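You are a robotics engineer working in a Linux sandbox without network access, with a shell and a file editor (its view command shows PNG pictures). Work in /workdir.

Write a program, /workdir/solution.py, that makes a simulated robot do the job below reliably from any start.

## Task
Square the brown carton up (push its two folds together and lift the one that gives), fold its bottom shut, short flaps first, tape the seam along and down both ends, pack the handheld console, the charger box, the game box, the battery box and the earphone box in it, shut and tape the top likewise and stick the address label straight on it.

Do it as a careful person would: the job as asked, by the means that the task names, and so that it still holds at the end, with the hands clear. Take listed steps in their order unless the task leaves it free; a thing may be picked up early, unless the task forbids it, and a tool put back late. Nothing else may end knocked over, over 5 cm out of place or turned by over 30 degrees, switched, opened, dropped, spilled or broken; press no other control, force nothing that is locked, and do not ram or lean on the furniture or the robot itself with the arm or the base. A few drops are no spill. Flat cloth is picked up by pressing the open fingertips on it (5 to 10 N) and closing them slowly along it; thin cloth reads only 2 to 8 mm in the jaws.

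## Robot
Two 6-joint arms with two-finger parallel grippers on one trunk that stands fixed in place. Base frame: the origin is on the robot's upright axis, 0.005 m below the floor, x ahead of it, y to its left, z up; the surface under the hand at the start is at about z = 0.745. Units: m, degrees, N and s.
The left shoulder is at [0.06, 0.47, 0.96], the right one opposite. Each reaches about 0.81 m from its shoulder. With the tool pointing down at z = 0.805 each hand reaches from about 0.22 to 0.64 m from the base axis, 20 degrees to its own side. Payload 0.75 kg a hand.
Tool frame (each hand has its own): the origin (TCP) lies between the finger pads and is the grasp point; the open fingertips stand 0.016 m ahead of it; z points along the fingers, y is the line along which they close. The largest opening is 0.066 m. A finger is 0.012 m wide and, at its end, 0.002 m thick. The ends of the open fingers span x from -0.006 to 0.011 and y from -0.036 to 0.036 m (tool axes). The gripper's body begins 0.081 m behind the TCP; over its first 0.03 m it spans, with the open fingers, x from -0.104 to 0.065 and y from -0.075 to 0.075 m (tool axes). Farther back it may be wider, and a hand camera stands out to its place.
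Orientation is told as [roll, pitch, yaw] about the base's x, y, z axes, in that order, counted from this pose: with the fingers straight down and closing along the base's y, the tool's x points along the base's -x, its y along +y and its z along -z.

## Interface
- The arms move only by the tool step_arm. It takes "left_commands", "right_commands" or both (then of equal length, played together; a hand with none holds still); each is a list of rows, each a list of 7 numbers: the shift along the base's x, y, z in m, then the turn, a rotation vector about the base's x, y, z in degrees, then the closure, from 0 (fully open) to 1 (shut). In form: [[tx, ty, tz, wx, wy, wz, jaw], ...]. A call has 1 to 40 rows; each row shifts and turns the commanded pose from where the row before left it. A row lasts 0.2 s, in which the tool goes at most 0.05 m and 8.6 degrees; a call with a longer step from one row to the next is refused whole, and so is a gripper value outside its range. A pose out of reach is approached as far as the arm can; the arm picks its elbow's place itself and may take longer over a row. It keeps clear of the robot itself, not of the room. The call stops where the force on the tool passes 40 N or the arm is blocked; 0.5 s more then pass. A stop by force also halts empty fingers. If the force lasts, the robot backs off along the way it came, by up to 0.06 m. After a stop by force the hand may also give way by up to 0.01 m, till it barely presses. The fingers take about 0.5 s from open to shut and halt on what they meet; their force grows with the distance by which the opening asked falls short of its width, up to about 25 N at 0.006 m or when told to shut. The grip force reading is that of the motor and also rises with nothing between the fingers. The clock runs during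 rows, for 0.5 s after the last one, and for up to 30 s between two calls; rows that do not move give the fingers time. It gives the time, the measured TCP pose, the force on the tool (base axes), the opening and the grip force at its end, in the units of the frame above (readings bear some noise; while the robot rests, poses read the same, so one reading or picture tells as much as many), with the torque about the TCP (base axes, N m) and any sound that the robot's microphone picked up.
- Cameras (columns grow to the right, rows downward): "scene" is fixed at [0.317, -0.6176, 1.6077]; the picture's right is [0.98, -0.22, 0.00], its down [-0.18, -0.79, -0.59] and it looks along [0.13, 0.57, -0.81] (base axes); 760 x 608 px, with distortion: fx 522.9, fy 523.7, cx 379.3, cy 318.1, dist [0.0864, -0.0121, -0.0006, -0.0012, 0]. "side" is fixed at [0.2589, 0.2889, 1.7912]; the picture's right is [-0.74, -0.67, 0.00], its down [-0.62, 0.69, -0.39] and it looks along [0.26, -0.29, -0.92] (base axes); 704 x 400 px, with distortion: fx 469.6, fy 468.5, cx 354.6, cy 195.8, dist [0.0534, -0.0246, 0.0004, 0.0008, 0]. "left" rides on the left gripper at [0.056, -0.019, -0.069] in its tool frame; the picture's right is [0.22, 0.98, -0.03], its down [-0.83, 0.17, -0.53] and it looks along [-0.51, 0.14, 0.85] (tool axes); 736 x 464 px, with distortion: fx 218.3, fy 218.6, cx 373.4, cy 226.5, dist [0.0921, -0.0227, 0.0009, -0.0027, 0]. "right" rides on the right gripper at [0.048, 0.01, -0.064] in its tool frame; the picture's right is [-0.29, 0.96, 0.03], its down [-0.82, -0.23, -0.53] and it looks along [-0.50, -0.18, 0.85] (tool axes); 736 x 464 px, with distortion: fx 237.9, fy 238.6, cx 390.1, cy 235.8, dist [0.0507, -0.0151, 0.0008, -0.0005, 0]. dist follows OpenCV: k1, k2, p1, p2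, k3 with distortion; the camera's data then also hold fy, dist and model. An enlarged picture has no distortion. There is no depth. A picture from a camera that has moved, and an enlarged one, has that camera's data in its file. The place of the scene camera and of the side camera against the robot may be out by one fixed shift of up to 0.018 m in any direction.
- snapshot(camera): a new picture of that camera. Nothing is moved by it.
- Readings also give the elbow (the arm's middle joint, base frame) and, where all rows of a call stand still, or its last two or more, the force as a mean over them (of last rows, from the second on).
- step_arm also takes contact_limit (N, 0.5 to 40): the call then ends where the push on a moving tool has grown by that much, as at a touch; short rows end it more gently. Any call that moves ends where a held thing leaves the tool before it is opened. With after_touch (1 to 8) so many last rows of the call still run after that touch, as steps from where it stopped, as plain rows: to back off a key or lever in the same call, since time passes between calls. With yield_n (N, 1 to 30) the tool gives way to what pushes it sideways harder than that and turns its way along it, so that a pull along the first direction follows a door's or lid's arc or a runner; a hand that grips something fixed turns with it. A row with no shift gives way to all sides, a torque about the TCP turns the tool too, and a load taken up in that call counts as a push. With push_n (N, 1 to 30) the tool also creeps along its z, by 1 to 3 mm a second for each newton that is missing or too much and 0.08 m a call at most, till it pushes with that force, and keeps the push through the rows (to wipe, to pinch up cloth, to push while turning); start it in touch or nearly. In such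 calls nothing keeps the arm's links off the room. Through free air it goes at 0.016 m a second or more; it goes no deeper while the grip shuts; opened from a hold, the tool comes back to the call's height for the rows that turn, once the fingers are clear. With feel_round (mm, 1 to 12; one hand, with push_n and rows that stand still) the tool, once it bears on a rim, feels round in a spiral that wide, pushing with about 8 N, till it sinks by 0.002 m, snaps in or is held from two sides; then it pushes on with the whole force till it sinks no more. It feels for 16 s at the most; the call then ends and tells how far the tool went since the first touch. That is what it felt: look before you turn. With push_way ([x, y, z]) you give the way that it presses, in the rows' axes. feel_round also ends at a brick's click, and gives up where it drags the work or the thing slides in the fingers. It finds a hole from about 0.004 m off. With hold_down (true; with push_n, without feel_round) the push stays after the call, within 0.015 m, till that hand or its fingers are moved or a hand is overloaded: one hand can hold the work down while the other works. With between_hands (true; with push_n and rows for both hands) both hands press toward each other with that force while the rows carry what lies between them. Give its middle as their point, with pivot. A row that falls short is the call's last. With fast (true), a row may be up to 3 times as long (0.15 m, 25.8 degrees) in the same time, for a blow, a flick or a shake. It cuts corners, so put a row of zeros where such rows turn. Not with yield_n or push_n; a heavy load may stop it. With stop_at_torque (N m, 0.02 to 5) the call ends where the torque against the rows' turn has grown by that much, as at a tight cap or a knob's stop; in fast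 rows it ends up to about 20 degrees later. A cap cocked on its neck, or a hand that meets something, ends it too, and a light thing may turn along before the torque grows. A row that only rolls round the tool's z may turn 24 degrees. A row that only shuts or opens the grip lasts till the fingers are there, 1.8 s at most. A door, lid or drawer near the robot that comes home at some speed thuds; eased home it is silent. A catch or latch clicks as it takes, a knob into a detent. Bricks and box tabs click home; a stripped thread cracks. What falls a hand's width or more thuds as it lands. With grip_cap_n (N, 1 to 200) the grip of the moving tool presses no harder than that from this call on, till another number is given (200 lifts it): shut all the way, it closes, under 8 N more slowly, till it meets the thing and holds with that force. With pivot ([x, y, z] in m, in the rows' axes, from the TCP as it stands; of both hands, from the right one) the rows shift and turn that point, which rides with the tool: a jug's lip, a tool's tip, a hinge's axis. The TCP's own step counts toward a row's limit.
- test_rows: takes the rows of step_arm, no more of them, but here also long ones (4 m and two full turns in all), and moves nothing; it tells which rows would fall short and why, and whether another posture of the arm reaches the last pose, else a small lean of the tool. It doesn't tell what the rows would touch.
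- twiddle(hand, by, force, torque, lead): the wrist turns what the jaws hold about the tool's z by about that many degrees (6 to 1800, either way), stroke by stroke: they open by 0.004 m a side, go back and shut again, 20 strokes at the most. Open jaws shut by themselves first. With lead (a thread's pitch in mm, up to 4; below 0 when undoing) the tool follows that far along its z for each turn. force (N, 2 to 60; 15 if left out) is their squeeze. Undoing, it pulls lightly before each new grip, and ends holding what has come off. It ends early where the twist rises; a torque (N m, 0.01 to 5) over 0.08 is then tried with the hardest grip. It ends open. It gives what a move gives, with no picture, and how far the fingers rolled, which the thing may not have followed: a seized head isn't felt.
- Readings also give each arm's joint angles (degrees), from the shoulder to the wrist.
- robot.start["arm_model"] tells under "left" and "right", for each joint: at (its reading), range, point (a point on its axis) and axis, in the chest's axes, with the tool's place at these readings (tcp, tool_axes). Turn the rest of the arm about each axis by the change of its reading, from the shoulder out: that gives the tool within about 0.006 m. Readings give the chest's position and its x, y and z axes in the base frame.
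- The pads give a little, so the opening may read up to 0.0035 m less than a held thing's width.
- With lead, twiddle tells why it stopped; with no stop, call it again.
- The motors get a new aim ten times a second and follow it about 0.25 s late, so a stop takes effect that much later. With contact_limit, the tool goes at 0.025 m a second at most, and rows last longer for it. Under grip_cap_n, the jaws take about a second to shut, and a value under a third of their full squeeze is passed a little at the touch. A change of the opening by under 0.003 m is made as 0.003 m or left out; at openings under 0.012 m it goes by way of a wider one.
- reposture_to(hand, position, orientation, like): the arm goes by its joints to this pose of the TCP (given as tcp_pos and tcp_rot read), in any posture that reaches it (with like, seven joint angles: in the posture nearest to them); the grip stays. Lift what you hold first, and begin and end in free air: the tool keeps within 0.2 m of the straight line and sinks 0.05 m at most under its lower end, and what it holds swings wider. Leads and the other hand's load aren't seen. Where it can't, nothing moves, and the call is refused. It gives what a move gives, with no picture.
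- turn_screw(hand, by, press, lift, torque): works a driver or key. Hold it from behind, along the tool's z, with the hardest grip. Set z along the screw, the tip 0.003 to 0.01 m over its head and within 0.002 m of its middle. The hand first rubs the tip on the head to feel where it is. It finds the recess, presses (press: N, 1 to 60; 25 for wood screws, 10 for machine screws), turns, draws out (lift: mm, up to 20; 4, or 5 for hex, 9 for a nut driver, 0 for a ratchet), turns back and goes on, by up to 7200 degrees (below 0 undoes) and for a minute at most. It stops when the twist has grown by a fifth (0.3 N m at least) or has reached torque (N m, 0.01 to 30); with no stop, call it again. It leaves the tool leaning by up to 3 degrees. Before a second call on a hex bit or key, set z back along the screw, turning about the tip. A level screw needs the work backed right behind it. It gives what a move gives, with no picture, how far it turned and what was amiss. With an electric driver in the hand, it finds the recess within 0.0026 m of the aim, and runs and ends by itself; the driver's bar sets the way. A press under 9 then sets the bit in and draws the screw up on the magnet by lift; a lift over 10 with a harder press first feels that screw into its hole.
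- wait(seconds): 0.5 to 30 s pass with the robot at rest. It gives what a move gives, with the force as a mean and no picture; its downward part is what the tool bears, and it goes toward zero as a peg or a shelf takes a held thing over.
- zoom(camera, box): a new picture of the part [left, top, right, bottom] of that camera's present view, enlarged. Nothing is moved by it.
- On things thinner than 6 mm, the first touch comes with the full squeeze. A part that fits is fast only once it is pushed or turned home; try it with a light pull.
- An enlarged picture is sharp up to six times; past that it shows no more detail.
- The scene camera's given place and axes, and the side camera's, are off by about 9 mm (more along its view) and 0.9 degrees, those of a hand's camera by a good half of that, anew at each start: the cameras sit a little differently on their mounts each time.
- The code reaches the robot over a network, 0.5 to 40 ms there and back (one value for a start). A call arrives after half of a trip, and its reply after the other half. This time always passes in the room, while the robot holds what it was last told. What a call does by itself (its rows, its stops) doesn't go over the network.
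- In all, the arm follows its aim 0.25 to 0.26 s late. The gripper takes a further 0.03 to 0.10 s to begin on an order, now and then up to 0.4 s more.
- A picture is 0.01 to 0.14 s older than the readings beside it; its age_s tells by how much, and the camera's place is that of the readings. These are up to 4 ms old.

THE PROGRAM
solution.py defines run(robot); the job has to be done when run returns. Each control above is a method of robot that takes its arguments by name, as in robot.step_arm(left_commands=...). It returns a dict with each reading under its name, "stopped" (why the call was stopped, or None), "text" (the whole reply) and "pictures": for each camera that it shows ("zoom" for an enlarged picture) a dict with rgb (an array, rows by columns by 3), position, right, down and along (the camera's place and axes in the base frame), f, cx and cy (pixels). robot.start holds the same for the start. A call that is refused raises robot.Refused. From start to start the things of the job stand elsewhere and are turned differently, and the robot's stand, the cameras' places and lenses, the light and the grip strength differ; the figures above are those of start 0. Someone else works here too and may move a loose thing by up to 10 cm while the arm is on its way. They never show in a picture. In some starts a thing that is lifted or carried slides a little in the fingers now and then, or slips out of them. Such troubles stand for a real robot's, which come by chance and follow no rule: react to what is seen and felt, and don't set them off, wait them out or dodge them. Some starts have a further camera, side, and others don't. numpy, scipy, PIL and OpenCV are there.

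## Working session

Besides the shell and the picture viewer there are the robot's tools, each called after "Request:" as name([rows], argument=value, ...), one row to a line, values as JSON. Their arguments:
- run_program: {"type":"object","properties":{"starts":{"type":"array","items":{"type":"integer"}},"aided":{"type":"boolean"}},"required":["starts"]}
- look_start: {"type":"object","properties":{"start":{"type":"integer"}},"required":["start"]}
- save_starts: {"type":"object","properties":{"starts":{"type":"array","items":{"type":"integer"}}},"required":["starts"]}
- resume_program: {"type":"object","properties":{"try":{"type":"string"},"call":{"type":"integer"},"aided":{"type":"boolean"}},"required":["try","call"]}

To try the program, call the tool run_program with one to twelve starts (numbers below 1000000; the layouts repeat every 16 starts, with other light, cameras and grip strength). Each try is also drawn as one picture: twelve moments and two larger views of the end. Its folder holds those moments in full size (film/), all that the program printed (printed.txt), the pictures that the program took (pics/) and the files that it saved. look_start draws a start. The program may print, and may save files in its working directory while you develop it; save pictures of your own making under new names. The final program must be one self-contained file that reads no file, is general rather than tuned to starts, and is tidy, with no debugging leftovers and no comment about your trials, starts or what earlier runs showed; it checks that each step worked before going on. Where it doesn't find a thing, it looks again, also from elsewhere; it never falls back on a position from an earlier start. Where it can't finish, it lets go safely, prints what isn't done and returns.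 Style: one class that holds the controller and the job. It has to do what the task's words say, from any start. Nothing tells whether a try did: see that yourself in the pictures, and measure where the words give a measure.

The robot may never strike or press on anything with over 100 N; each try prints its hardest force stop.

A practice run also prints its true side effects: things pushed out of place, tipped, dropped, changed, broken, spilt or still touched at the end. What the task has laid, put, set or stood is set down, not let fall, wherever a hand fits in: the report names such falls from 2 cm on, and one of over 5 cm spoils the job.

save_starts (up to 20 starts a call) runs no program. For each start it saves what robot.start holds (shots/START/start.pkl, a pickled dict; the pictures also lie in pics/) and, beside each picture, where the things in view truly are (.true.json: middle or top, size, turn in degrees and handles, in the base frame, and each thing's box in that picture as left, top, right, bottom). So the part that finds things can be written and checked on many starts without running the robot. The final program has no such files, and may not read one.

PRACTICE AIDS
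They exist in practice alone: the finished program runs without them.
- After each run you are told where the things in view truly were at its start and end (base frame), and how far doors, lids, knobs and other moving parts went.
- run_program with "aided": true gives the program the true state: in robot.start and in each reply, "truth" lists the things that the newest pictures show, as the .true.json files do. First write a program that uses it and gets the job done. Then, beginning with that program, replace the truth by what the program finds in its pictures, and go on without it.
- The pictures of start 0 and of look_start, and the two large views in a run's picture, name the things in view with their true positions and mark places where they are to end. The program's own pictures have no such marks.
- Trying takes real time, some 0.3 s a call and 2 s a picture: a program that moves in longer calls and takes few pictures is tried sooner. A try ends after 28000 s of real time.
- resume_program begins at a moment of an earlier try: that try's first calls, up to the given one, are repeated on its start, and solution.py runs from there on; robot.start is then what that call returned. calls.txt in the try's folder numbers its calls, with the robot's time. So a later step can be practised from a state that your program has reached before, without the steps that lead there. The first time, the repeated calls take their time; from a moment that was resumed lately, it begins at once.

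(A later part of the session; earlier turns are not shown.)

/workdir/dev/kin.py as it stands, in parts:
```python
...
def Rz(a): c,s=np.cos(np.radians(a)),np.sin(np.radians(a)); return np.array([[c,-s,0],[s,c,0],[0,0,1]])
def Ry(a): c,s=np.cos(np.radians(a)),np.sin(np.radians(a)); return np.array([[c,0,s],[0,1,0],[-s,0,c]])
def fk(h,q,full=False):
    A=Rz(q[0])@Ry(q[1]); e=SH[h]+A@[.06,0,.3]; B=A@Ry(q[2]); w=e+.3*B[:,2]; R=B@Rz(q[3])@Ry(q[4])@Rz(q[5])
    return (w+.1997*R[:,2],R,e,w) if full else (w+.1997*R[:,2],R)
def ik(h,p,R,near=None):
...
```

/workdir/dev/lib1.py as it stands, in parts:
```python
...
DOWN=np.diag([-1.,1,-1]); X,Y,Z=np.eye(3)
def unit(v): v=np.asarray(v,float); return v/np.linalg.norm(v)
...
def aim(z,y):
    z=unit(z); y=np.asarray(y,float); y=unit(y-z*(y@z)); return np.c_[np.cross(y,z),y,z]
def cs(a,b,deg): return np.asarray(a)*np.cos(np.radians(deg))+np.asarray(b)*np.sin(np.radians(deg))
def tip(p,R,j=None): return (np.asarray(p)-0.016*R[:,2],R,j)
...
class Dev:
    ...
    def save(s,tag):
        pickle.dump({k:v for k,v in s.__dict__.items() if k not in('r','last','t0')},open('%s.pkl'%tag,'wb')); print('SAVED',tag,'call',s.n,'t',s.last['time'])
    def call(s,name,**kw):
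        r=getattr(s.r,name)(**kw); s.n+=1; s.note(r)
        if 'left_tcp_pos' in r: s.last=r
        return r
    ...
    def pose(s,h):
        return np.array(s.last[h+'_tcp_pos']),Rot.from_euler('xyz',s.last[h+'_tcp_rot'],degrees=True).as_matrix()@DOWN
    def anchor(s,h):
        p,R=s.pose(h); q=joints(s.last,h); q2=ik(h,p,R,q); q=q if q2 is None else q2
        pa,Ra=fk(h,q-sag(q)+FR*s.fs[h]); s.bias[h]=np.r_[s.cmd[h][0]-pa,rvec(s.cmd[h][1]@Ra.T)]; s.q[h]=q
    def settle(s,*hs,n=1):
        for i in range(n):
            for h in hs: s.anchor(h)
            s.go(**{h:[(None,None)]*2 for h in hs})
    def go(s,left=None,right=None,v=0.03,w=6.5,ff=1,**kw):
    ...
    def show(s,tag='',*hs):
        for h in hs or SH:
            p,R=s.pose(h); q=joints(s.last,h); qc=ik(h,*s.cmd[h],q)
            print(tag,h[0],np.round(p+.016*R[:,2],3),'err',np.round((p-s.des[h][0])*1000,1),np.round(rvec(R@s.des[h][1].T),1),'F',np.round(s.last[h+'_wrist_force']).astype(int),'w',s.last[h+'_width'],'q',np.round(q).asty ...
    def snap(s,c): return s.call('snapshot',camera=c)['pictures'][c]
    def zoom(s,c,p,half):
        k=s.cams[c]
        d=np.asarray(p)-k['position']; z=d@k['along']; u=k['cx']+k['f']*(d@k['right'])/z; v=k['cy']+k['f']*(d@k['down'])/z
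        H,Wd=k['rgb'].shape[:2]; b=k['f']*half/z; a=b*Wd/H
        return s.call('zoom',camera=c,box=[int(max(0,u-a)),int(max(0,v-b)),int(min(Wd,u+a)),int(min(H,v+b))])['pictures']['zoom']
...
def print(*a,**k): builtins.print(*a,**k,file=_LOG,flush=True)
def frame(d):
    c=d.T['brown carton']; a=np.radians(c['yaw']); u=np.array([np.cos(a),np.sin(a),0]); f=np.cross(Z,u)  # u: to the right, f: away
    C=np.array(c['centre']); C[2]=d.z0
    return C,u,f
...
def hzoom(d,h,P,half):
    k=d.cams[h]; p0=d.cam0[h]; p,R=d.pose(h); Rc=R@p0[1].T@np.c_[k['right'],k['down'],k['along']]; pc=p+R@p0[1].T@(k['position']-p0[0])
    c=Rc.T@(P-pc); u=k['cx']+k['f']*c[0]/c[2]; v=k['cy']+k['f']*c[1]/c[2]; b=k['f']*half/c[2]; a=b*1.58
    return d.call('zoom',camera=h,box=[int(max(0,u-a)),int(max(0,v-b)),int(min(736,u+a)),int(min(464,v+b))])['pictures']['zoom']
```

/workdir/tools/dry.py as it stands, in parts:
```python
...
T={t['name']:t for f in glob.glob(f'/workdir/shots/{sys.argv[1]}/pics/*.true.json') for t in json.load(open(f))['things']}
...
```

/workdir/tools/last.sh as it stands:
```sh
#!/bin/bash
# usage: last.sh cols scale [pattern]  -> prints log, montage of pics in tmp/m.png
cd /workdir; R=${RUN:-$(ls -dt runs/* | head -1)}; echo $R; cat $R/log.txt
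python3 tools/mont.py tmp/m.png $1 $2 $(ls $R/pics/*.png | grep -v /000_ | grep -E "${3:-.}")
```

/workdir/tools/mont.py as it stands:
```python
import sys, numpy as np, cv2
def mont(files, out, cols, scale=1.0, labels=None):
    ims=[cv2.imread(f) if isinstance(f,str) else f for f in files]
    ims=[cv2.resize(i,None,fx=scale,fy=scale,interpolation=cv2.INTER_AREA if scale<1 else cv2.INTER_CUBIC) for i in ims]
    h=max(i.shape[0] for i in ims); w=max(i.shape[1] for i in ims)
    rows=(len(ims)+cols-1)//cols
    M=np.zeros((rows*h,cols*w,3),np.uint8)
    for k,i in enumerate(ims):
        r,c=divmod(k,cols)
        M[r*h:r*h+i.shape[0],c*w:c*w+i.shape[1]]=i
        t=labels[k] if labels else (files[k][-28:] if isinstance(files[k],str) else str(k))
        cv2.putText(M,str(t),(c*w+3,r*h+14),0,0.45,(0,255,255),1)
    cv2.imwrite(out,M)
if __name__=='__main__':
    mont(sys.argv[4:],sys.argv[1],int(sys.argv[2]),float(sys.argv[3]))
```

View /workdir/tmp/m.png

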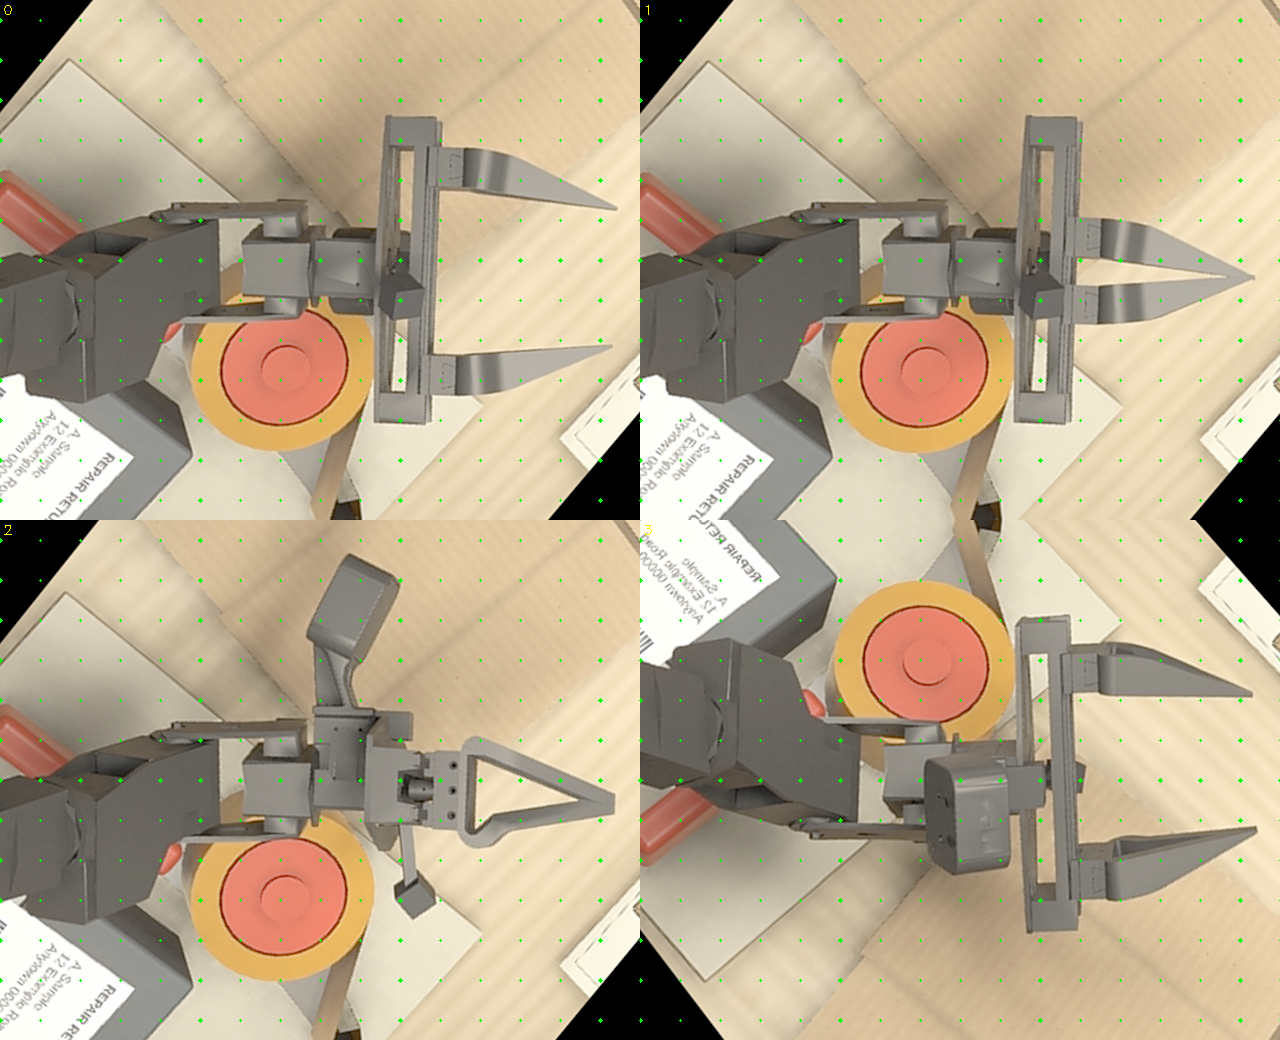

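```bash
cd /workdir
cat >> dev/lib1.py <<'E'
def gun(d,tag=''):
    g=d.now.get('red tape gun'); print(tag,'gun',g and (g['centre'],g['yaw'],g['tilt'],g.get('handles')),'w',d.last['right_width'],d.last['right_finger_force'],'F',d.last['right_wrist_force'],d.last['right_moment'])
E
cat > dev/e8.py <<'E'
def run(robot):
    d=Dev(robot); d.z0=d.T['brown carton']['foot_top_z'][0]
    g=d.T['red tape gun']; G=np.array(g['centre']); a=Rz(g['yaw'])@X; b=np.cross(Z,a)
    R=aim(cs(-Z,a,30),-b); P=G-.036*a-.017*b-.020*Z
    d.go(right=tip(P+.15*Z,aim(-Z,X),.45)); d.go(right=tip(P-.1*R[:,2],R)); d.go(right=tip(P-.06*R[:,2],R)); d.settle('right'); d.snap('right'); d.show('','right')
    d.go(right=tip(P,R),v=.015); d.show('','right'); d.zoom('side',P,.1); gun(d)
    d.go(right=[(None,None,1)]*4); gun(d); d.show('','right'); d.snap('right')
    p=d.des['right'][0]; d.held=(R.T@(G-p),R.T@np.c_[a,b,Z])
    for h in (.02,.05,.15):
        d.go(right=(p+h*Z,None),v=.01); d.zoom('side',G+h*Z,.17); gun(d,h)
    d.call('wait',seconds=5); gun(d); d.show('','right'); d.zoom('scene',G+h*Z,.2)
    d.save('a')
E
cat dev/lib1.py dev/e8.py > solution.py; python3 tools/dry.py 8; cat tmp/log.txt | cut -c1-200 | head -4
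```

```text
Traceback (most recent call last):
  File "/workdir/tools/dry.py", line 26, in <module>
    os.chdir('/workdir/tmp'); r=R(); runpy.run_path('/workdir/solution.py')['run'](r); print('dry ok, %.0f s'%r.t)
                                     ~~~~~~~~~~~~~~~~~~~~~~~~~~~~~~~~~~~~~~~~~~~~~^^^
  File "/workdir/solution.py", line 121, in run
    d.go(right=tip(P+.15*Z,aim(-Z,X),.45)); d.go(right=tip(P-.1*R[:,2],R)); d.go(right=tip(P-.06*R[:,2],R)); d.settle('right'); d.snap('right'); d.show('','right')
                                            ~~~~^^^^^^^^^^^^^^^^^^^^^^^^^^
  File "/workdir/solution.py", line 66, in go
    if q is None or (q<LO).any() or (q>HI).any(): raise RuntimeError('unreachable %s %s %s'%(h,p,q))
                                                  ^^^^^^^^^^^^^^^^^^^^^^^^^^^^^^^^^^^^^^^^^^^^^^^^^^
RuntimeError: unreachable right [ 0.4125 -0.2583  0.8879] [  33.0885    7.5568  117.9944   -7.6104   34.76   -177.5314]
```

```bash
cd /workdir && sed -i 's/R=aim(cs(-Z,a,30),-b)/R=aim(cs(-Z,a,25),b)/; s/aim(-Z,X),.45/DOWN,.45/' dev/e8.py && cat dev/lib1.py dev/e8.py > solution.py; python3 tools/dry.py 8
```

```text
dry ok, 13 s
```

Request:
run_program(starts=[8], aided=true)

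```text
start 8: the program ran to its end; ended at 19 s after 17 calls; force stops 0; side effects: pk gun is still touched; picture: runs/015_start8/film.png
truly, at the start (base frame, m): brown carton middle [0.452, 0.12, 0.748], turned -93.0 degrees; handheld console middle [0.583, 0.411, 0.764], turned -120.0 degrees; brown carton inside top [0.407, 0.122, 0.825], turned -93.0 degrees; charger box middle [0.527, 0.51, 0.771], turned -109.0 degrees; game box middle [0.475, 0.414, 0.763], turned -74.0 degrees; battery box middle [0.435, 0.529, 0.764], turned 3.0 degrees; earphone box middle [0.363, 0.417, 0.767], turned -28.0 degrees; address label middle [0.435, -0.358, 0.83], turned -85.0 degrees; label feeder middle [0.461, -0.356, 0.792], turned -85.0 degrees; red plug middle [0.616, -0.725, 0.752], turned -18.0 degrees; black plug middle [0.647, -0.707, 0.752], turned 57.0 degrees; black job board middle [0.473, 0.452, 0.751], turned 73.0 degrees; cream job board middle [0.495, -0.295, 0.751], turned -85.0 degrees; white plug middle [0.716, -0.669, 0.752], turned 1.0 degrees; red tape gun middle [0.484, -0.235, 0.784], turned 5.0 degrees; brown carton left bottom flap middle [0.369, 0.16, 0.755], turned to 0.0 degrees (shut 90.0, open 0.0)
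truly, at the end (base frame, m): brown carton middle [0.452, 0.12, 0.748], turned -93.0 degrees; handheld console middle [0.583, 0.411, 0.764], turned -120.0 degrees; brown carton inside top [0.407, 0.122, 0.825], turned -93.0 degrees; charger box middle [0.527, 0.51, 0.771], turned -109.0 degrees; game box middle [0.475, 0.414, 0.763], turned -74.0 degrees; battery box middle [0.435, 0.529, 0.764], turned 3.0 degrees; earphone box middle [0.363, 0.417, 0.767], turned -28.0 degrees; address label middle [0.435, -0.358, 0.83], turned -85.0 degrees; red tape gun middle [0.48, -0.241, 0.909], turned 6.0 degrees; label feeder middle [0.461, -0.356, 0.792], turned -85.0 degrees; cream job board middle [0.496, -0.295, 0.751], turned -85.0 degrees; brown carton right wall middle [0.441, -0.065, 0.751], turned to 2.0 degrees (shut 90.0, open 0.0); brown carton right top flap middle [0.525, -0.07, 0.751], turned to -0.0 degrees (shut 90.0, open 0.0); brown carton right bottom flap middle [0.356, -0.06, 0.751], turned to -0.0 degrees (shut 90.0, open 0.0); brown carton back wall middle [0.443, -0.03, 0.757], turned to 178.0 degrees (shut 90.0, open 0.0); brown carton back top flap middle [0.531, -0.035, 0.757], turned to 0.0 degrees (shut 90.0, open 0.0)
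truly, parts that move: brown carton left bottom flap turns from 90 (shut) to 0 (open) degrees: 0 at the start, 0 to 0 on the way, 0 at the end; brown carton right wall turns from 90 (shut) to 0 (open) degrees: 2 at the start, 2 to 2 on the way, 2 at the end; brown carton right bottom flap turns from 90 (shut) to 0 (open) degrees: -0 at the start, -0 to -0 on the way, -0 at the end; brown carton back wall turns from 90 (shut) to 0 (open) degrees: 178 at the start, 178 to 178 on the way, 178 at the end; brown carton back top flap turns from 90 (shut) to 0 (open) degrees: 0 at the start, 0 to 0 on the way, 0 at the end; brown carton back bottom flap turns from 90 (shut) to 0 (open) degrees: 0 at the start, 0 to 0 on the way, 0 at the end; brown carton right top flap turns from 90 (shut) to 0 (open) degrees: -0 at the start, -0 to -0 on the way, -0 at the end
```

```bash
cd /workdir && tools/last.sh 3 .7
```

```text
runs/015_start8
 r [ 0.426 -0.256  0.818] err [1.2 1.1 0. ] [ 0.  -0.4  0.3] F [2 1 4] w 0.036 q [ 37  16 122 -33  24  59] dq [-0.4 -0.8 -1.3  3.6  0.8 -3.9]
 r [ 0.447 -0.247  0.775] err [-2.8  8.3 10.8] [ 1.2 -1.1 -0.3] F [-24  -1  24] w 0.0357 q [ 36  25 118 -42  18  70] dq [ 1.1 -2.6  0.2  5.3  0.9 -3.9]
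 gun ([0.484, -0.235, 0.783], 5.0, 0, [[0.392, -0.26, 0.783]]) w 0.0357 0.0 F [-23.5, -1.3, 24.5] [-1.35, 0.13, -0.98]
 gun ([0.487, -0.236, 0.783], 6.0, 0, [[0.396, -0.262, 0.783]]) w 0.0217 33.4 F [-13.6, -4.1, 19.5] [-0.19, 0.41, -0.14]
 r [ 0.452 -0.251  0.774] err [2.2 4.2 9.8] [ 0.7 -1.2  0.2] F [-14  -4  20] w 0.0217 q [ 35  25 118 -42  18  68] dq [ 0.3 -2.2 -0.2  5.3  0.8 -5.3]
0.02 gun ([0.483, -0.237, 0.785], 6.0, 1, [[0.392, -0.265, 0.787]]) w 0.0217 33.0 F [3.2, 4.6, -10.5] [-0.01, -0.03, 0.01]
0.05 gun ([0.48, -0.242, 0.81], 6.0, 2, [[0.389, -0.269, 0.813]]) w 0.0217 32.7 F [-0.4, 0.6, -9.5] [0.02, 0.18, 0.07]
0.15 gun ([0.48, -0.241, 0.909], 6.0, 2, [[0.389, -0.268, 0.913]]) w 0.0217 33.0 F [-0.8, 0.0, -10.3] [0.02, 0.11, 0.06]
 gun ([0.48, -0.241, 0.909], 6.0, 2, [[0.389, -0.268, 0.913]]) w 0.0217 33.3 F [0.2, 0.5, -10.2] [-0.01, 0.1, 0.05]
 r [ 0.446 -0.259  0.902] err [ -2.9  -3.3 -11.8] [-0.7  1.1 -0. ] F [  0   0 -10] w 0.0217 q [ 34   8 111 -18  41  41] dq [-0.3  2.1  0.4  1.8  0.6 -1.5]
SAVED a call 17 t 18.9
```

View /workdir/tmp/m.png

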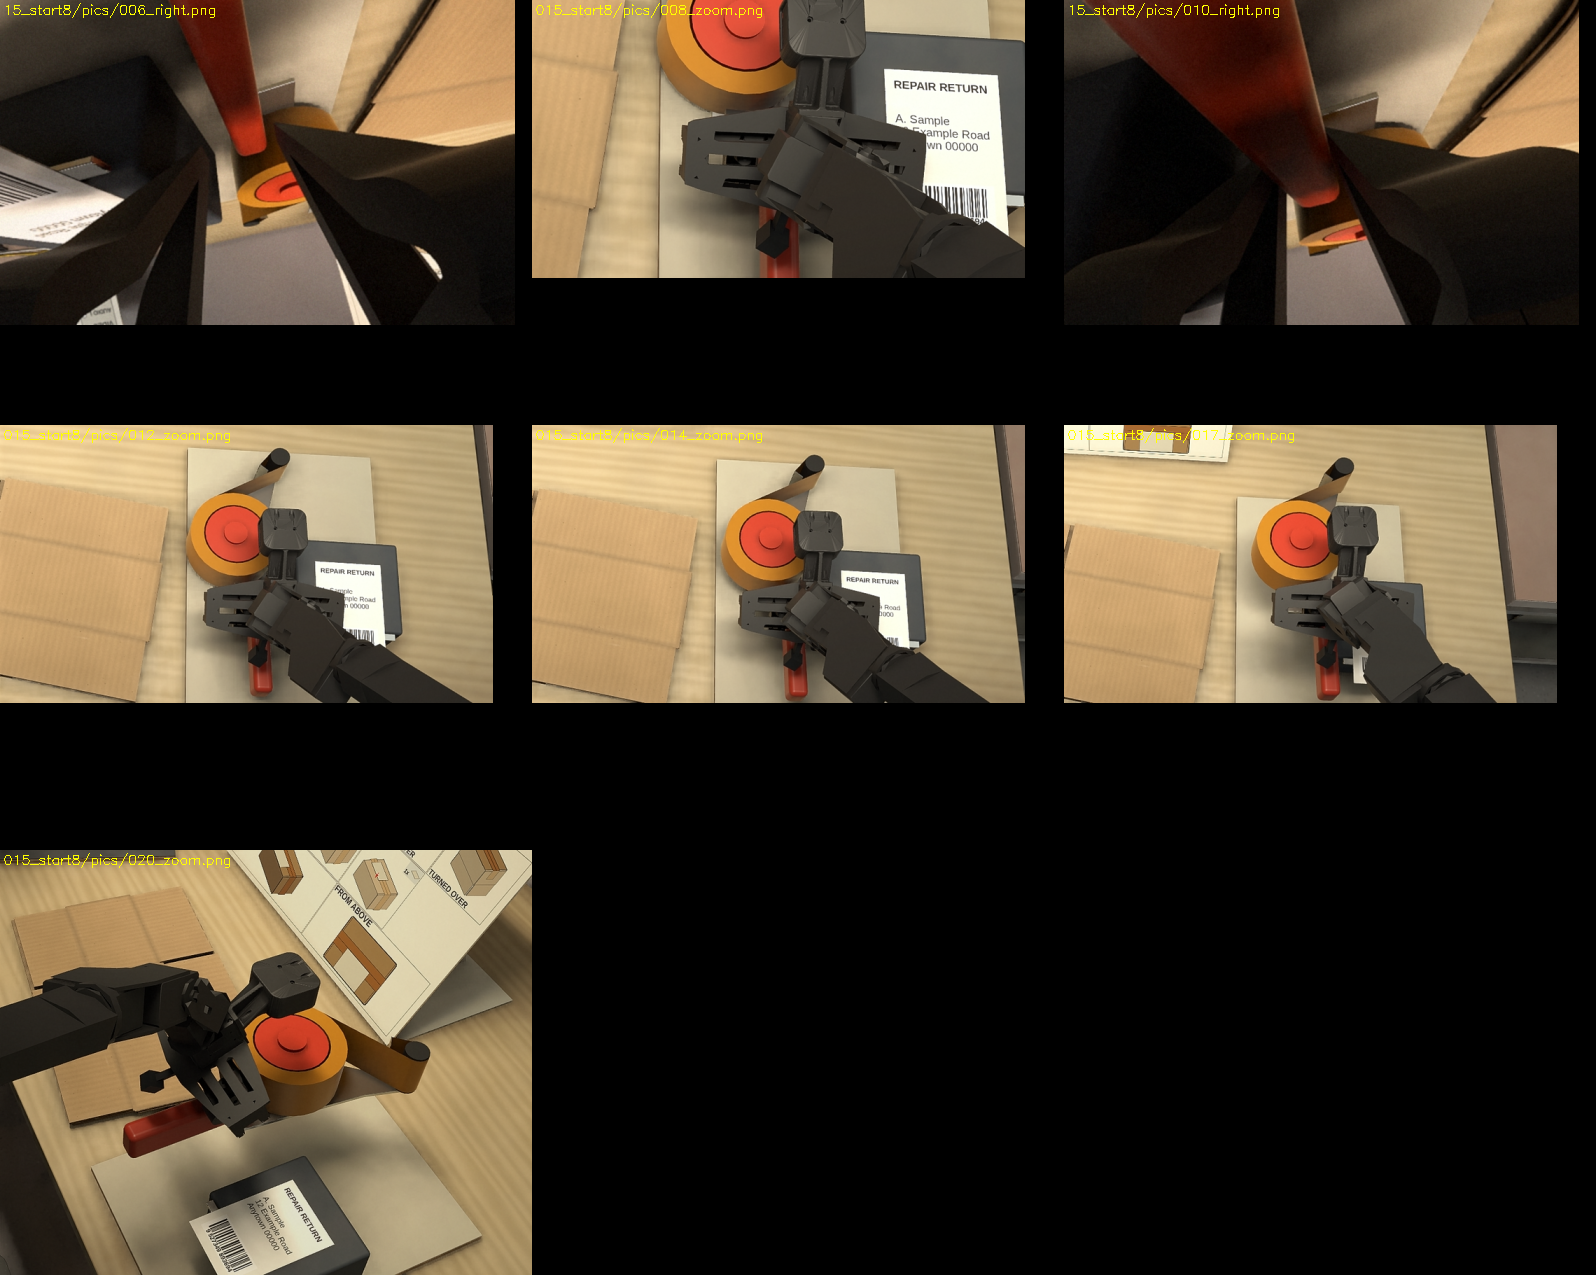

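```bash
cd /workdir
cat >> dev/lib1.py <<'E'
def gunpose(d,P,s,tilt):
    a=cs(-Z,-s,tilt); b=cs(-s,Z,tilt); A=np.c_[a,b,np.cross(a,b)]; G=P-A@[.1415,-.0505,0]; R=A@d.held[1].T
    return (G-R@d.held[0],R)
E
cat > dev/e9.py <<'E'
def run(robot):
    d=Dev(robot,'015_start8/a'); p,R=d.pose('right'); d.held=(R.T@(np.array([.48,-.241,.909])-p),R.T@Rz(6)@Ry(2.3))
    C,u,f=frame(d); s=unit([-.6,.8,0]); P=np.array([.52,-.09,d.z0+.012+.012])
    d.go(right=[(p+.1*Z,None,None,5*Z)]); d.go(right=gunpose(d,P+.12*Z,s,10),left=tip(C-.06*u+.15*Z,DOWN)); d.go(right=gunpose(d,P+.03*Z,s,10),left=tip(C-.06*u+.04*Z,DOWN)); d.show(); d.settle('right','left'); d.show(); gun(d)
    d.zoom('scene',P,.12); d.save('a')
    d.go(right=gunpose(d,P-.008*Z,s,10),left=tip(C-.06*u+.004*Z,DOWN),v=.01); d.show(); gun(d); d.zoom('scene',P,.1)
    for k in (.03,.06,.1):
        d.go(right=gunpose(d,P-.008*Z+k*s,s,10),v=.008); d.show(k,'right'); gun(d); d.zoom('scene',P+k/2*s,.1)
    d.save('b')
    d.go(right=gunpose(d,P+.02*Z+.14*s,s,10),v=.008); d.show(k,'right'); gun(d); d.zoom('scene',P+.08*s,.1); d.zoom('side',P+.08*s,.12)
    d.save('c')
E
cat dev/lib1.py dev/e9.py > solution.py; python3 tools/dry.py 8 015_start8/a; cut -c1-160 tmp/log.txt | grep ' r '
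```

```text
Traceback (most recent call last):
  File "/workdir/tools/dry.py", line 26, in <module>
    os.chdir('/workdir/tmp'); r=R(); runpy.run_path('/workdir/solution.py')['run'](r); print('dry ok, %.0f s'%r.t)
                                     ~~~~~~~~~~~~~~~~~~~~~~~~~~~~~~~~~~~~~~~~~~~~~^^^
  File "/workdir/solution.py", line 123, in run
    d.go(right=[(p+.1*Z,None,None,5*Z)]); d.go(right=gunpose(d,P+.12*Z,s,10),left=tip(C-.06*u+.15*Z,DOWN)); d.go(right=gunpose(d,P+.03*Z,s,10),left=tip(C-.06*u+.04*Z,DOWN)); d.show(); d.settle('right','left'); d.show(); gun(d)
                                          ~~~~^^^^^^^^^^^^^^^^^^^^^^^^^^^^^^^^^^^^^^^^^^^^^^^^^^^^^^^^^^^^
  File "/workdir/solution.py", line 66, in go
    if q is None or (q<LO).any() or (q>HI).any(): raise RuntimeError('unreachable %s %s %s'%(h,p,q))
                                                  ^^^^^^^^^^^^^^^^^^^^^^^^^^^^^^^^^^^^^^^^^^^^^^^^^^
RuntimeError: unreachable right [ 0.4916 -0.1314  1.0693] [ 39.772    5.9397  98.4427 -14.0103  19.1137 175.7952]
```

```bash
cd /workdir && cat >> dev/lib1.py <<'E'
def branch(h,pose,sign):
    q=ik(h,*pose[:2]); w=lambda x:(x+180)%360-180
    return q if sign>0 else np.array([*q[:3],w(q[3]+180),-q[4],w(q[5]+180)])
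def viaq(d,h,q1,step=6):
    q0=d.q[h]; n=int(np.abs(q1-q0).max()/step)+1
    return [fk(h,q0+(q1-q0)*i/n) for i in range(1,n+1)]
E
cat > dev/e9.py <<'E'
def run(robot):
    d=Dev(robot,'015_start8/a'); p,R=d.pose('right'); d.held=(R.T@(np.array([.48,-.241,.909])-p),R.T@Rz(6)@Ry(2.3))
    C,u,f=frame(d); s=unit([-1,0,0]); P=np.array([.52,-.05,d.z0+.012+.012])
    d.go(right=[(p+.1*Z,None,None,5*Z)]); q=branch('right',gunpose(d,P+.1*Z,s,10),-1); print(q); d.go(right=viaq(d,'right',q),w=8); d.show('','right'); d.go(left=tip(C-.06*u+.15*Z,DOWN)); d.go(right=gunpose(d,P+.03*Z,s,10),left=tip(C-.06*u+.04*Z,DOWN)); d.show(); d.settle('right','left'); d.show(); gun(d)
    d.zoom('scene',P,.12); d.snap('right'); d.save('a')
    d.go(right=gunpose(d,P-.008*Z,s,10),left=tip(C-.06*u+.004*Z,DOWN),v=.01); d.show(); gun(d); d.zoom('scene',P,.1)
    for k in (.03,.06,.1):
        d.go(right=gunpose(d,P-.008*Z+k*s,s,10),v=.008); d.show(k,'right'); gun(d); d.zoom('scene',P+k/2*s,.1)
    d.save('b')
    d.go(right=gunpose(d,P+.02*Z+.14*s,s,10),v=.008); d.show(k,'right'); gun(d); d.zoom('scene',P+.08*s,.1); d.zoom('side',P+.08*s,.12); d.snap('right')
    d.save('c')
E
cat dev/lib1.py dev/e9.py > solution.py; python3 tools/dry.py 8 015_start8/a; cut -c1-160 tmp/log.txt | grep ' r '
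```

```text
dry ok, 23 s
 r [ 0.534 -0.074  1.067] err [ 2.2 -0.6 23.1] [ 1.4 -3.7  0.1] F [ 0 -1  0] w 0.0 q [25 28 67 60 58 88] dq [ 0.  -1.6 -0.5  0.2 -0.   0. ]
 r [ 0.535 -0.074  0.992] err [ 3.8 -0.3 18.1] [ 1.3 -2.9 -0.3] F [ 0 -1  0] w 0.0 q [25 31 76 67 53 75] dq [ 0.  -1.6 -0.5  0.2  0.   0. ]
 r [ 0.531 -0.071  0.983] err [-0.4  2.7  9.9] [ 0.6 -0.5 -0. ] F [ 0 -1  0] w 0.0 q [25 32 76 66 54 78] dq [ 0.  -1.6 -0.5  0.2  0.   0. ]
 r [ 0.533 -0.071  0.946] err [ 2.   3.4 10.6] [ 0.8 -1.  -0.2] F [ 0 -1  0] w 0.0 q [25 35 78 70 51 71] dq [ 0.  -1.6 -0.5  0.2  0.   0. ]
0.03 r [ 0.503 -0.07   0.963] err [ 1.4  3.6 27.4] [ 1.6 -2.5 -0.2] F [ 0 -1  0] w 0.0 q [27 29 87 74 49 67] dq [ 0.  -1.5 -0.5  0.2  0.   0. ]
0.06 r [ 0.473 -0.07   0.96 ] err [ 1.5  3.6 24.8] [ 1.5 -2.4 -0.2] F [ 0 -1  0] w 0.0 q [29 24 95 77 46 63] dq [ 0.  -1.4 -0.5  0.2  0.   0. ]
0.1 r [ 0.433 -0.07   0.957] err [ 1.5  3.5 21.6] [ 1.5 -2.1 -0.2] F [ 0 -1  0] w 0.0 q [ 31  19 104  82  44  58] dq [ 0.  -1.3 -0.5  0.2  0.   0. ]
0.1 r [ 0.391 -0.071  0.982] err [ 0.1  2.5 18.2] [ 1.4 -1.6 -0.2] F [ 0 -1  0] w 0.0 q [ 35  11 110  81  41  61] dq [ 0.  -1.1 -0.5  0.1  0.   0. ]
```

```bash
cd /workdir && sed -i 's/pa,Ra=fk(h,q-sag(q)+FR\*s.fs\[h\]);/pa,Ra=fk(h,q-sag(q)+FR*s.fs[h]+GIVE*(jac(h,q)[:3].T@s.F[h]));/' dev/lib1.py && sed -i 's/,s,10),-1)/,s,10),1)/' dev/e9.py; cat dev/lib1.py dev/e9.py > solution.py; python3 tools/dry.py 8 015_start8/a
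```

```text
dry ok, 19 s
```

Request:
resume_program(try="015_start8", call=17, aided=true)

```text
start 8: the program ran to its end; ended at 39 s after 19 calls; force stops 0; side effects: pk gun is still touched; pk carton left is still touched; picture: runs/016_start8/film.png
truly, at the start (base frame, m): brown carton middle [0.452, 0.12, 0.748], turned -93.0 degrees; handheld console middle [0.583, 0.411, 0.764], turned -120.0 degrees; brown carton inside top [0.407, 0.122, 0.825], turned -93.0 degrees; charger box middle [0.527, 0.51, 0.771], turned -109.0 degrees; game box middle [0.475, 0.414, 0.763], turned -74.0 degrees; battery box middle [0.435, 0.529, 0.764], turned 3.0 degrees; earphone box middle [0.363, 0.417, 0.767], turned -28.0 degrees; address label middle [0.435, -0.358, 0.83], turned -85.0 degrees; label feeder middle [0.461, -0.356, 0.792], turned -85.0 degrees; red plug middle [0.616, -0.725, 0.752], turned -18.0 degrees; black plug middle [0.647, -0.707, 0.752], turned 57.0 degrees; black job board middle [0.473, 0.452, 0.751], turned 73.0 degrees; cream job board middle [0.495, -0.295, 0.751], turned -85.0 degrees; white plug middle [0.716, -0.669, 0.752], turned 1.0 degrees; red tape gun middle [0.484, -0.235, 0.784], turned 5.0 degrees; brown carton left bottom flap middle [0.369, 0.16, 0.755], turned to 0.0 degrees (shut 90.0, open 0.0)
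truly, at the end (base frame, m): brown carton middle [0.453, 0.118, 0.748], turned -94.0 degrees; handheld console middle [0.583, 0.411, 0.764], turned -120.0 degrees; brown carton inside top [0.409, 0.121, 0.825], turned -94.0 degrees; charger box middle [0.527, 0.51, 0.771], turned -109.0 degrees; game box middle [0.475, 0.414, 0.763], turned -74.0 degrees; battery box middle [0.435, 0.529, 0.764], turned 3.0 degrees; earphone box middle [0.363, 0.417, 0.767], turned -28.0 degrees; address label middle [0.435, -0.358, 0.83], turned -85.0 degrees; brown carton left wall middle [0.456, 0.153, 0.755], turned to 2.0 degrees (shut 90.0, open 0.0); red tape gun middle [0.411, -0.051, 0.932], turned 0.0 degrees; brown carton left bottom flap middle [0.371, 0.159, 0.755], turned to 0.0 degrees (shut 90.0, open 0.0); brown carton left top flap middle [0.54, 0.148, 0.755], turned to 0.0 degrees (shut 90.0, open 0.0); brown carton front bottom flap middle [0.365, 0.124, 0.748], turned to 0.0 degrees (shut 90.0, open 0.0); brown carton front top flap middle [0.542, 0.113, 0.748], turned to 0.0 degrees (shut 90.0, open 0.0); brown carton back wall middle [0.444, -0.031, 0.757], turned to 178.0 degrees (shut 90.0, open 0.0); brown carton back bottom flap middle [0.355, -0.025, 0.757], turned to 0.0 degrees (shut 90.0, open 0.0)
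truly, parts that move: brown carton left bottom flap turns from 90 (shut) to 0 (open) degrees: 0 at the start, 0 to 0 on the way, 0 at the end; brown carton right wall turns from 90 (shut) to 0 (open) degrees: 2 at the start, 2 to 2 on the way, 2 at the end; brown carton right bottom flap turns from 90 (shut) to 0 (open) degrees: -0 at the start, -0 to -0 on the way, -0 at the end; brown carton back wall turns from 90 (shut) to 0 (open) degrees: 178 at the start, 178 to 178 on the way, 178 at the end; brown carton back top flap turns from 90 (shut) to 0 (open) degrees: 0 at the start, 0 to 0.5 on the way, 0.5 at the end; brown carton back bottom flap turns from 90 (shut) to 0 (open) degrees: 0 at the start, 0 to 0 on the way, 0 at the end; brown carton front top flap turns from 90 (shut) to 0 (open) degrees: 0 at the start, 0 to 0 on the way, 0 at the end; brown carton left wall turns from 90 (shut) to 0 (open) degrees: 2 at the start, 2 to 2 on the way, 2 at the end
```

```bash
cd /workdir && tools/last.sh 3 .7
```

```text
runs/016_start8
[27.4322 32.4734 64.3429 63.8704 58.9476 87.9731]
 r [ 0.524 -0.042  1.056] err [-1.7 -0.9  4.1] [ 1.1 -1.9  0.1] F [-12  -6  -7] w 0.0217 q [27 32 66 66 58 85] dq [ 0.1 -1.1  2.2  1.2 -0.7 -2.1]
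 l [0.456 0.179 0.79 ] err [ 0.7 -0.7  2.7] [-0.1 -0.7  0.1] F [1 0 3] w 0.066 q [-36  38  83   0  58 -37] dq [ 0.  -1.4 -0.2  0.3 -0.2 -0. ]
 r [ 0.527 -0.042  0.988] err [ 1.3 -0.3  6.9] [ 1.2 -1.9 -0.3] F [2 0 0] w 0.0217 q [27 35 73 72 54 73] dq [ 0.  -0.9  0.5  1.1 -0.1 -1.1]
 l [0.455 0.179 0.787] err [ 0.3 -0.6 -0.4] [-0.2  0.1 -0.4] F [-6  4  1] w 0.066 q [-36  39  82   0  59 -36] dq [-0.2 -1.2  0.5  0.3 -0.6 -0. ]
 r [ 0.526 -0.042  0.979] err [ 0.6 -0.6 -2.3] [ 0.   0.2 -0.1] F [-12  -6  -5] w 0.0217 q [27 36 72 71 55 75] dq [-0.2 -0.7  1.5  1.6 -0.6 -1.8]
 gun ([0.553, -0.054, 0.952], 2.0, 90, [[0.519, -0.055, 1.041]]) w 0.0217 33.2 F [-11.5, -5.9, -4.7] [-0.02, 0.04, -0.19]
SAVED a call 24 t 31.1
 l [0.456 0.18  0.758] err [ 0.7 -0.1  7. ] [-0.5 -0.2 -0.8] F [-3  3 14] w 0.0654 q [-36  42  83   0  55 -35] dq [-0.1 -2.3  0.   0.3  0.   0.4]
 r [ 0.526 -0.041  0.946] err [0.9 0.5 2.2] [ 0.5 -0.2  0.3] F [2 0 1] w 0.0217 q [27 39 74 75 53 69] dq [-0.2 -0.8  0.3  1.6  0.2 -1.5]
 gun ([0.554, -0.053, 0.919], 4.0, 91, [[0.519, -0.054, 1.008]]) w 0.0217 32.2 F [2.5, 0.3, 0.9] [-0.12, 0.23, 0.21]
0.03 r [ 0.496 -0.04   0.946] err [0.4 1.2 2.4] [ 1.  -0.3  0.1] F [11  6  0] w 0.0217 q [29 34 84 79 51 63] dq [-0.3  1.1  0.5  2.6  0.4 -2.4]
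 gun ([0.524, -0.051, 0.92], 7.0, 91, [[0.489, -0.054, 1.008]]) w 0.0217 33.3 F [11.3, 5.7, -0.4] [-0.01, 0.1, 0.24]
0.06 r [ 0.466 -0.04   0.946] err [0.8 1.4 2.6] [ 1.2 -0.5  0.1] F [10  5 -1] w 0.0217 q [31 30 91 83 49 59] dq [-0.3  1.2  0.4  2.8  0.5 -2.8]
 gun ([0.495, -0.05, 0.92], 7.0, 91, [[0.46, -0.053, 1.009]]) w 0.0217 33.2 F [10.2, 5.2, -1.3] [-0.02, 0.08, 0.21]
0.1 r [ 0.426 -0.039  0.946] err [0.6 2.4 2.5] [ 0.9 -0.6  0.2] F [ 9  4 -1] w 0.0217 q [ 34  24 100  88  46  54] dq [-0.1  1.1  0.2  2.6  0.4 -2.6]
 gun ([0.455, -0.049, 0.92], 6.0, 91, [[0.42, -0.051, 1.008]]) w 0.0217 33.5 F [9.4, 4.5, -1.4] [0.1, 0.09, 0.18]
SAVED b call 32 t 36.7
0.1 r [ 0.383 -0.04   0.959] err [ -2.    1.6 -12.4] [-0.3  1.   0.3] F [10  7 -8] w 0.0217 q [ 37  18 108  88  43  56] dq [-0.   2.4  0.6  2.4  0.3 -2.9]
 gun ([0.411, -0.051, 0.932], 0.0, 90, [[0.379, -0.051, 1.021]]) w 0.0217 32.6 F [9.7, 6.8, -8.0] [0.0, 0.17, 0.25]
SAVED c call 36 t 38.7
```

View /workdir/tmp/m.png

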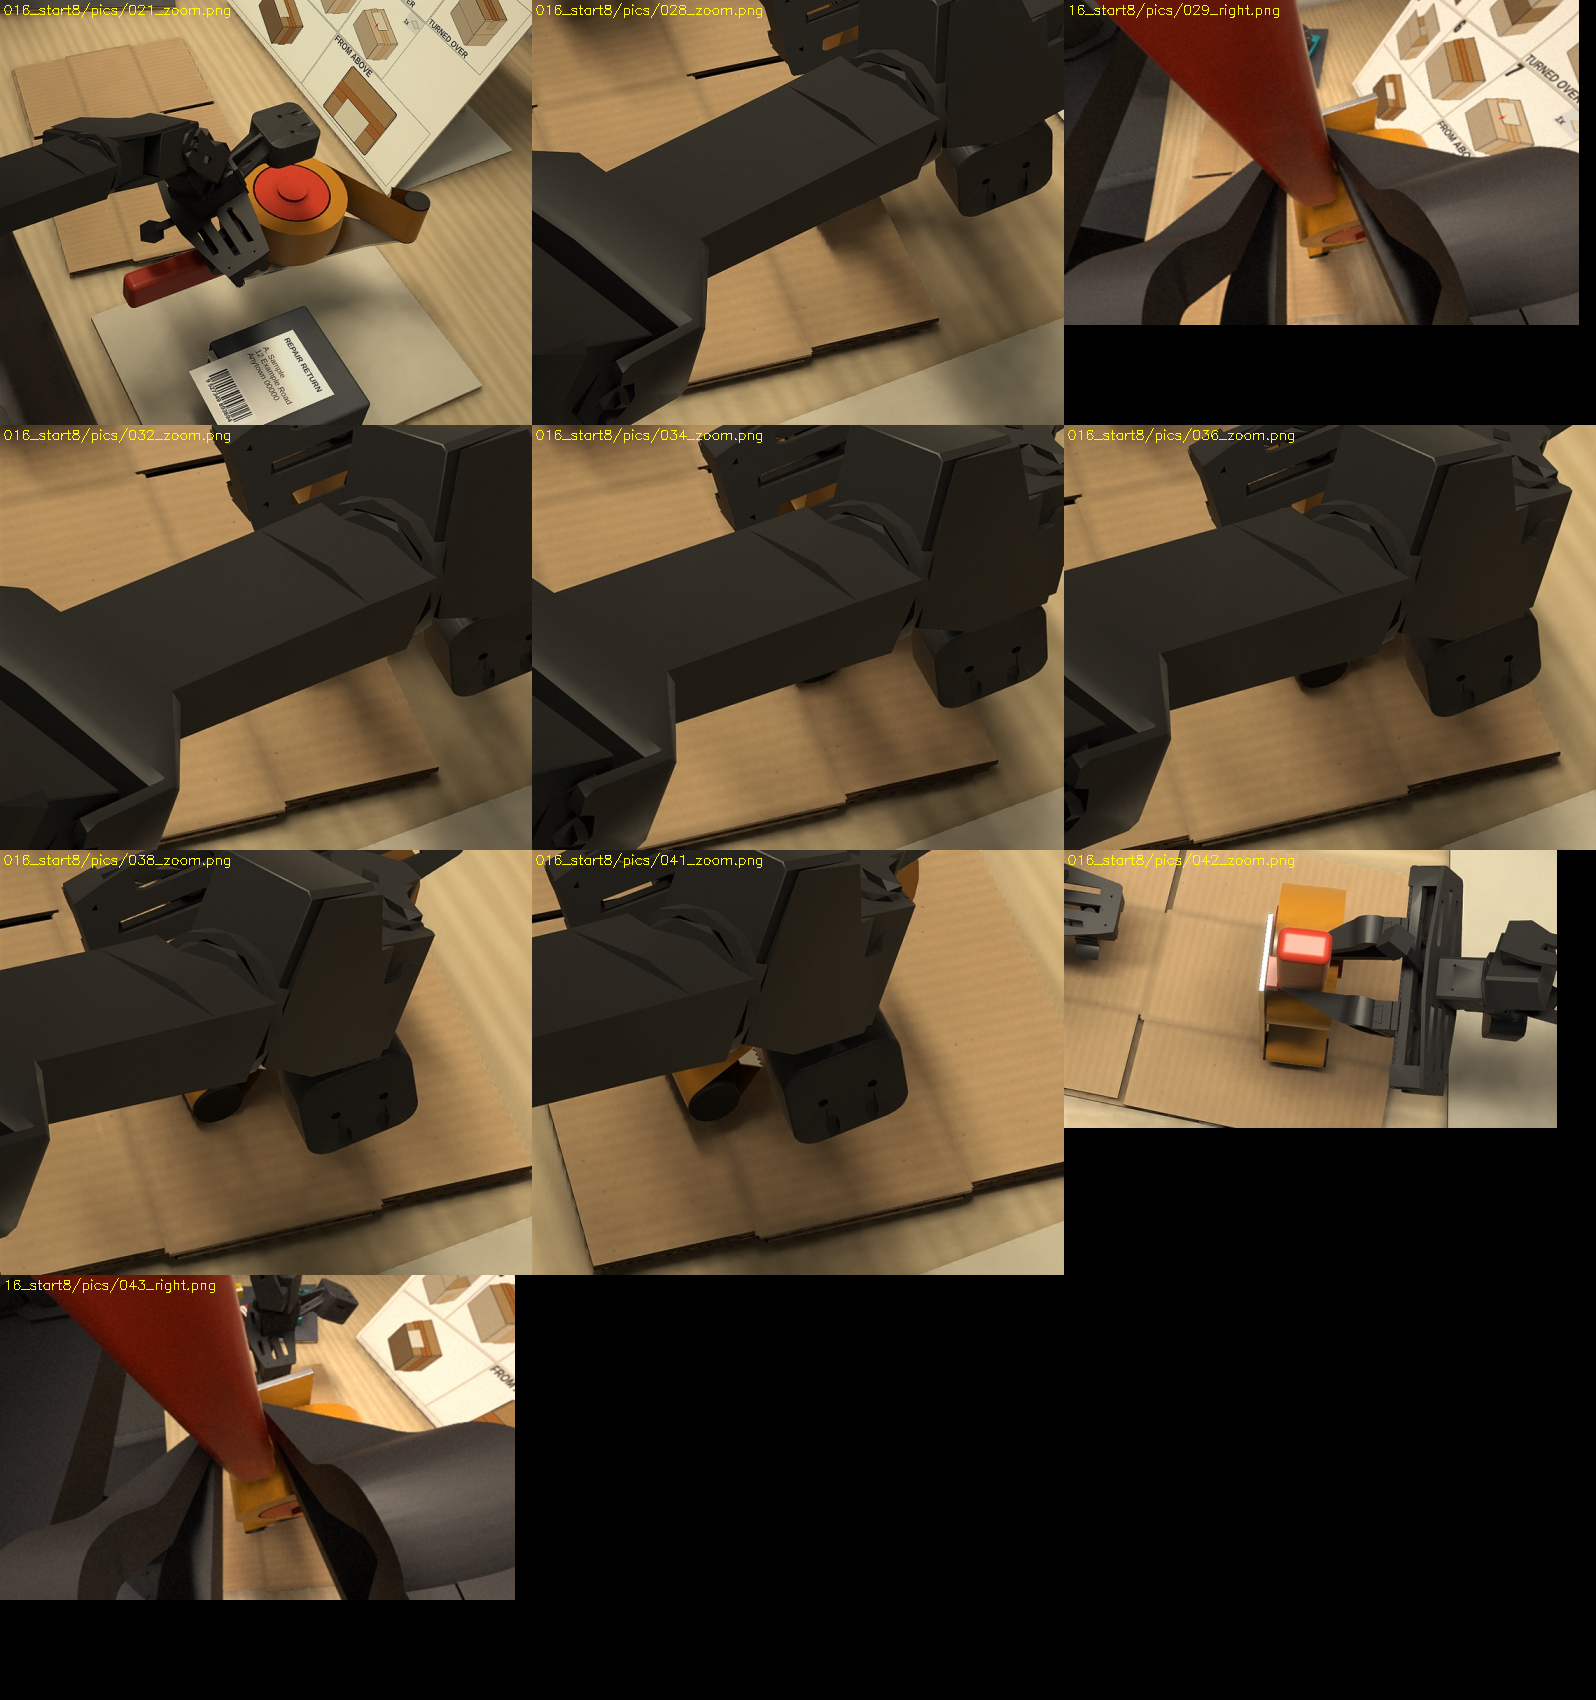

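```bash
cd /workdir && cat > dev/e10.py <<'E'
def run(robot):
    d=Dev(robot,'016_start8/a')
    C,u,f=frame(d); s=unit([-1,0,0]); P0=np.array([.48,-.09,d.z0+.012+.012])
    d.go(left=tip(C-.06*u+.004*Z,DOWN),v=.01)
    for i,(t,F) in enumerate(((10,15),(33,12),(-35,12))):
        P=P0+i*.06*Y
        d.go(right=gunpose(d,P+.03*Z,s,t)); d.go(right=[gunpose(d,P,s,t),(None,None,None,(5-F)*Z)],v=.01); gun(d)
        d.go(right=gunpose(d,P+.08*s,s,t),v=.008); d.show(t,'right'); gun(d)
        d.go(right=gunpose(d,P+.1*s+.03*Z,s,t)+(None,5*Z),v=.008); d.zoom('side',P+.04*s,.12); hzoom(d,'left',P+.04*s,.2) if 0 else d.snap('left')
    d.zoom('scene',P0+.04*s,.15)
E
cat dev/lib1.py dev/e10.py > solution.py; python3 tools/dry.py 8 016_start8/a
```

```text
Traceback (most recent call last):
  File "/workdir/tools/dry.py", line 26, in <module>
    os.chdir('/workdir/tmp'); r=R(); runpy.run_path('/workdir/solution.py')['run'](r); print('dry ok, %.0f s'%r.t)
                                     ~~~~~~~~~~~~~~~~~~~~~~~~~~~~~~~~~~~~~~~~~~~~~^^^
  File "/workdir/solution.py", line 132, in run
    d.go(right=gunpose(d,P+.03*Z,s,t)); d.go(right=[gunpose(d,P,s,t),(None,None,None,(5-F)*Z)],v=.01); gun(d)
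    ~~~~^^^^^^^^^^^^^^^^^^^^^^^^^^^^^^
  File "/workdir/solution.py", line 66, in go
    if q is None or (q<LO).any() or (q>HI).any(): raise RuntimeError('unreachable %s %s %s'%(h,p,q))
                                                  ^^^^^^^^^^^^^^^^^^^^^^^^^^^^^^^^^^^^^^^^^^^^^^^^^^
RuntimeError: unreachable right [0.5601 0.0132 0.9384] None
```

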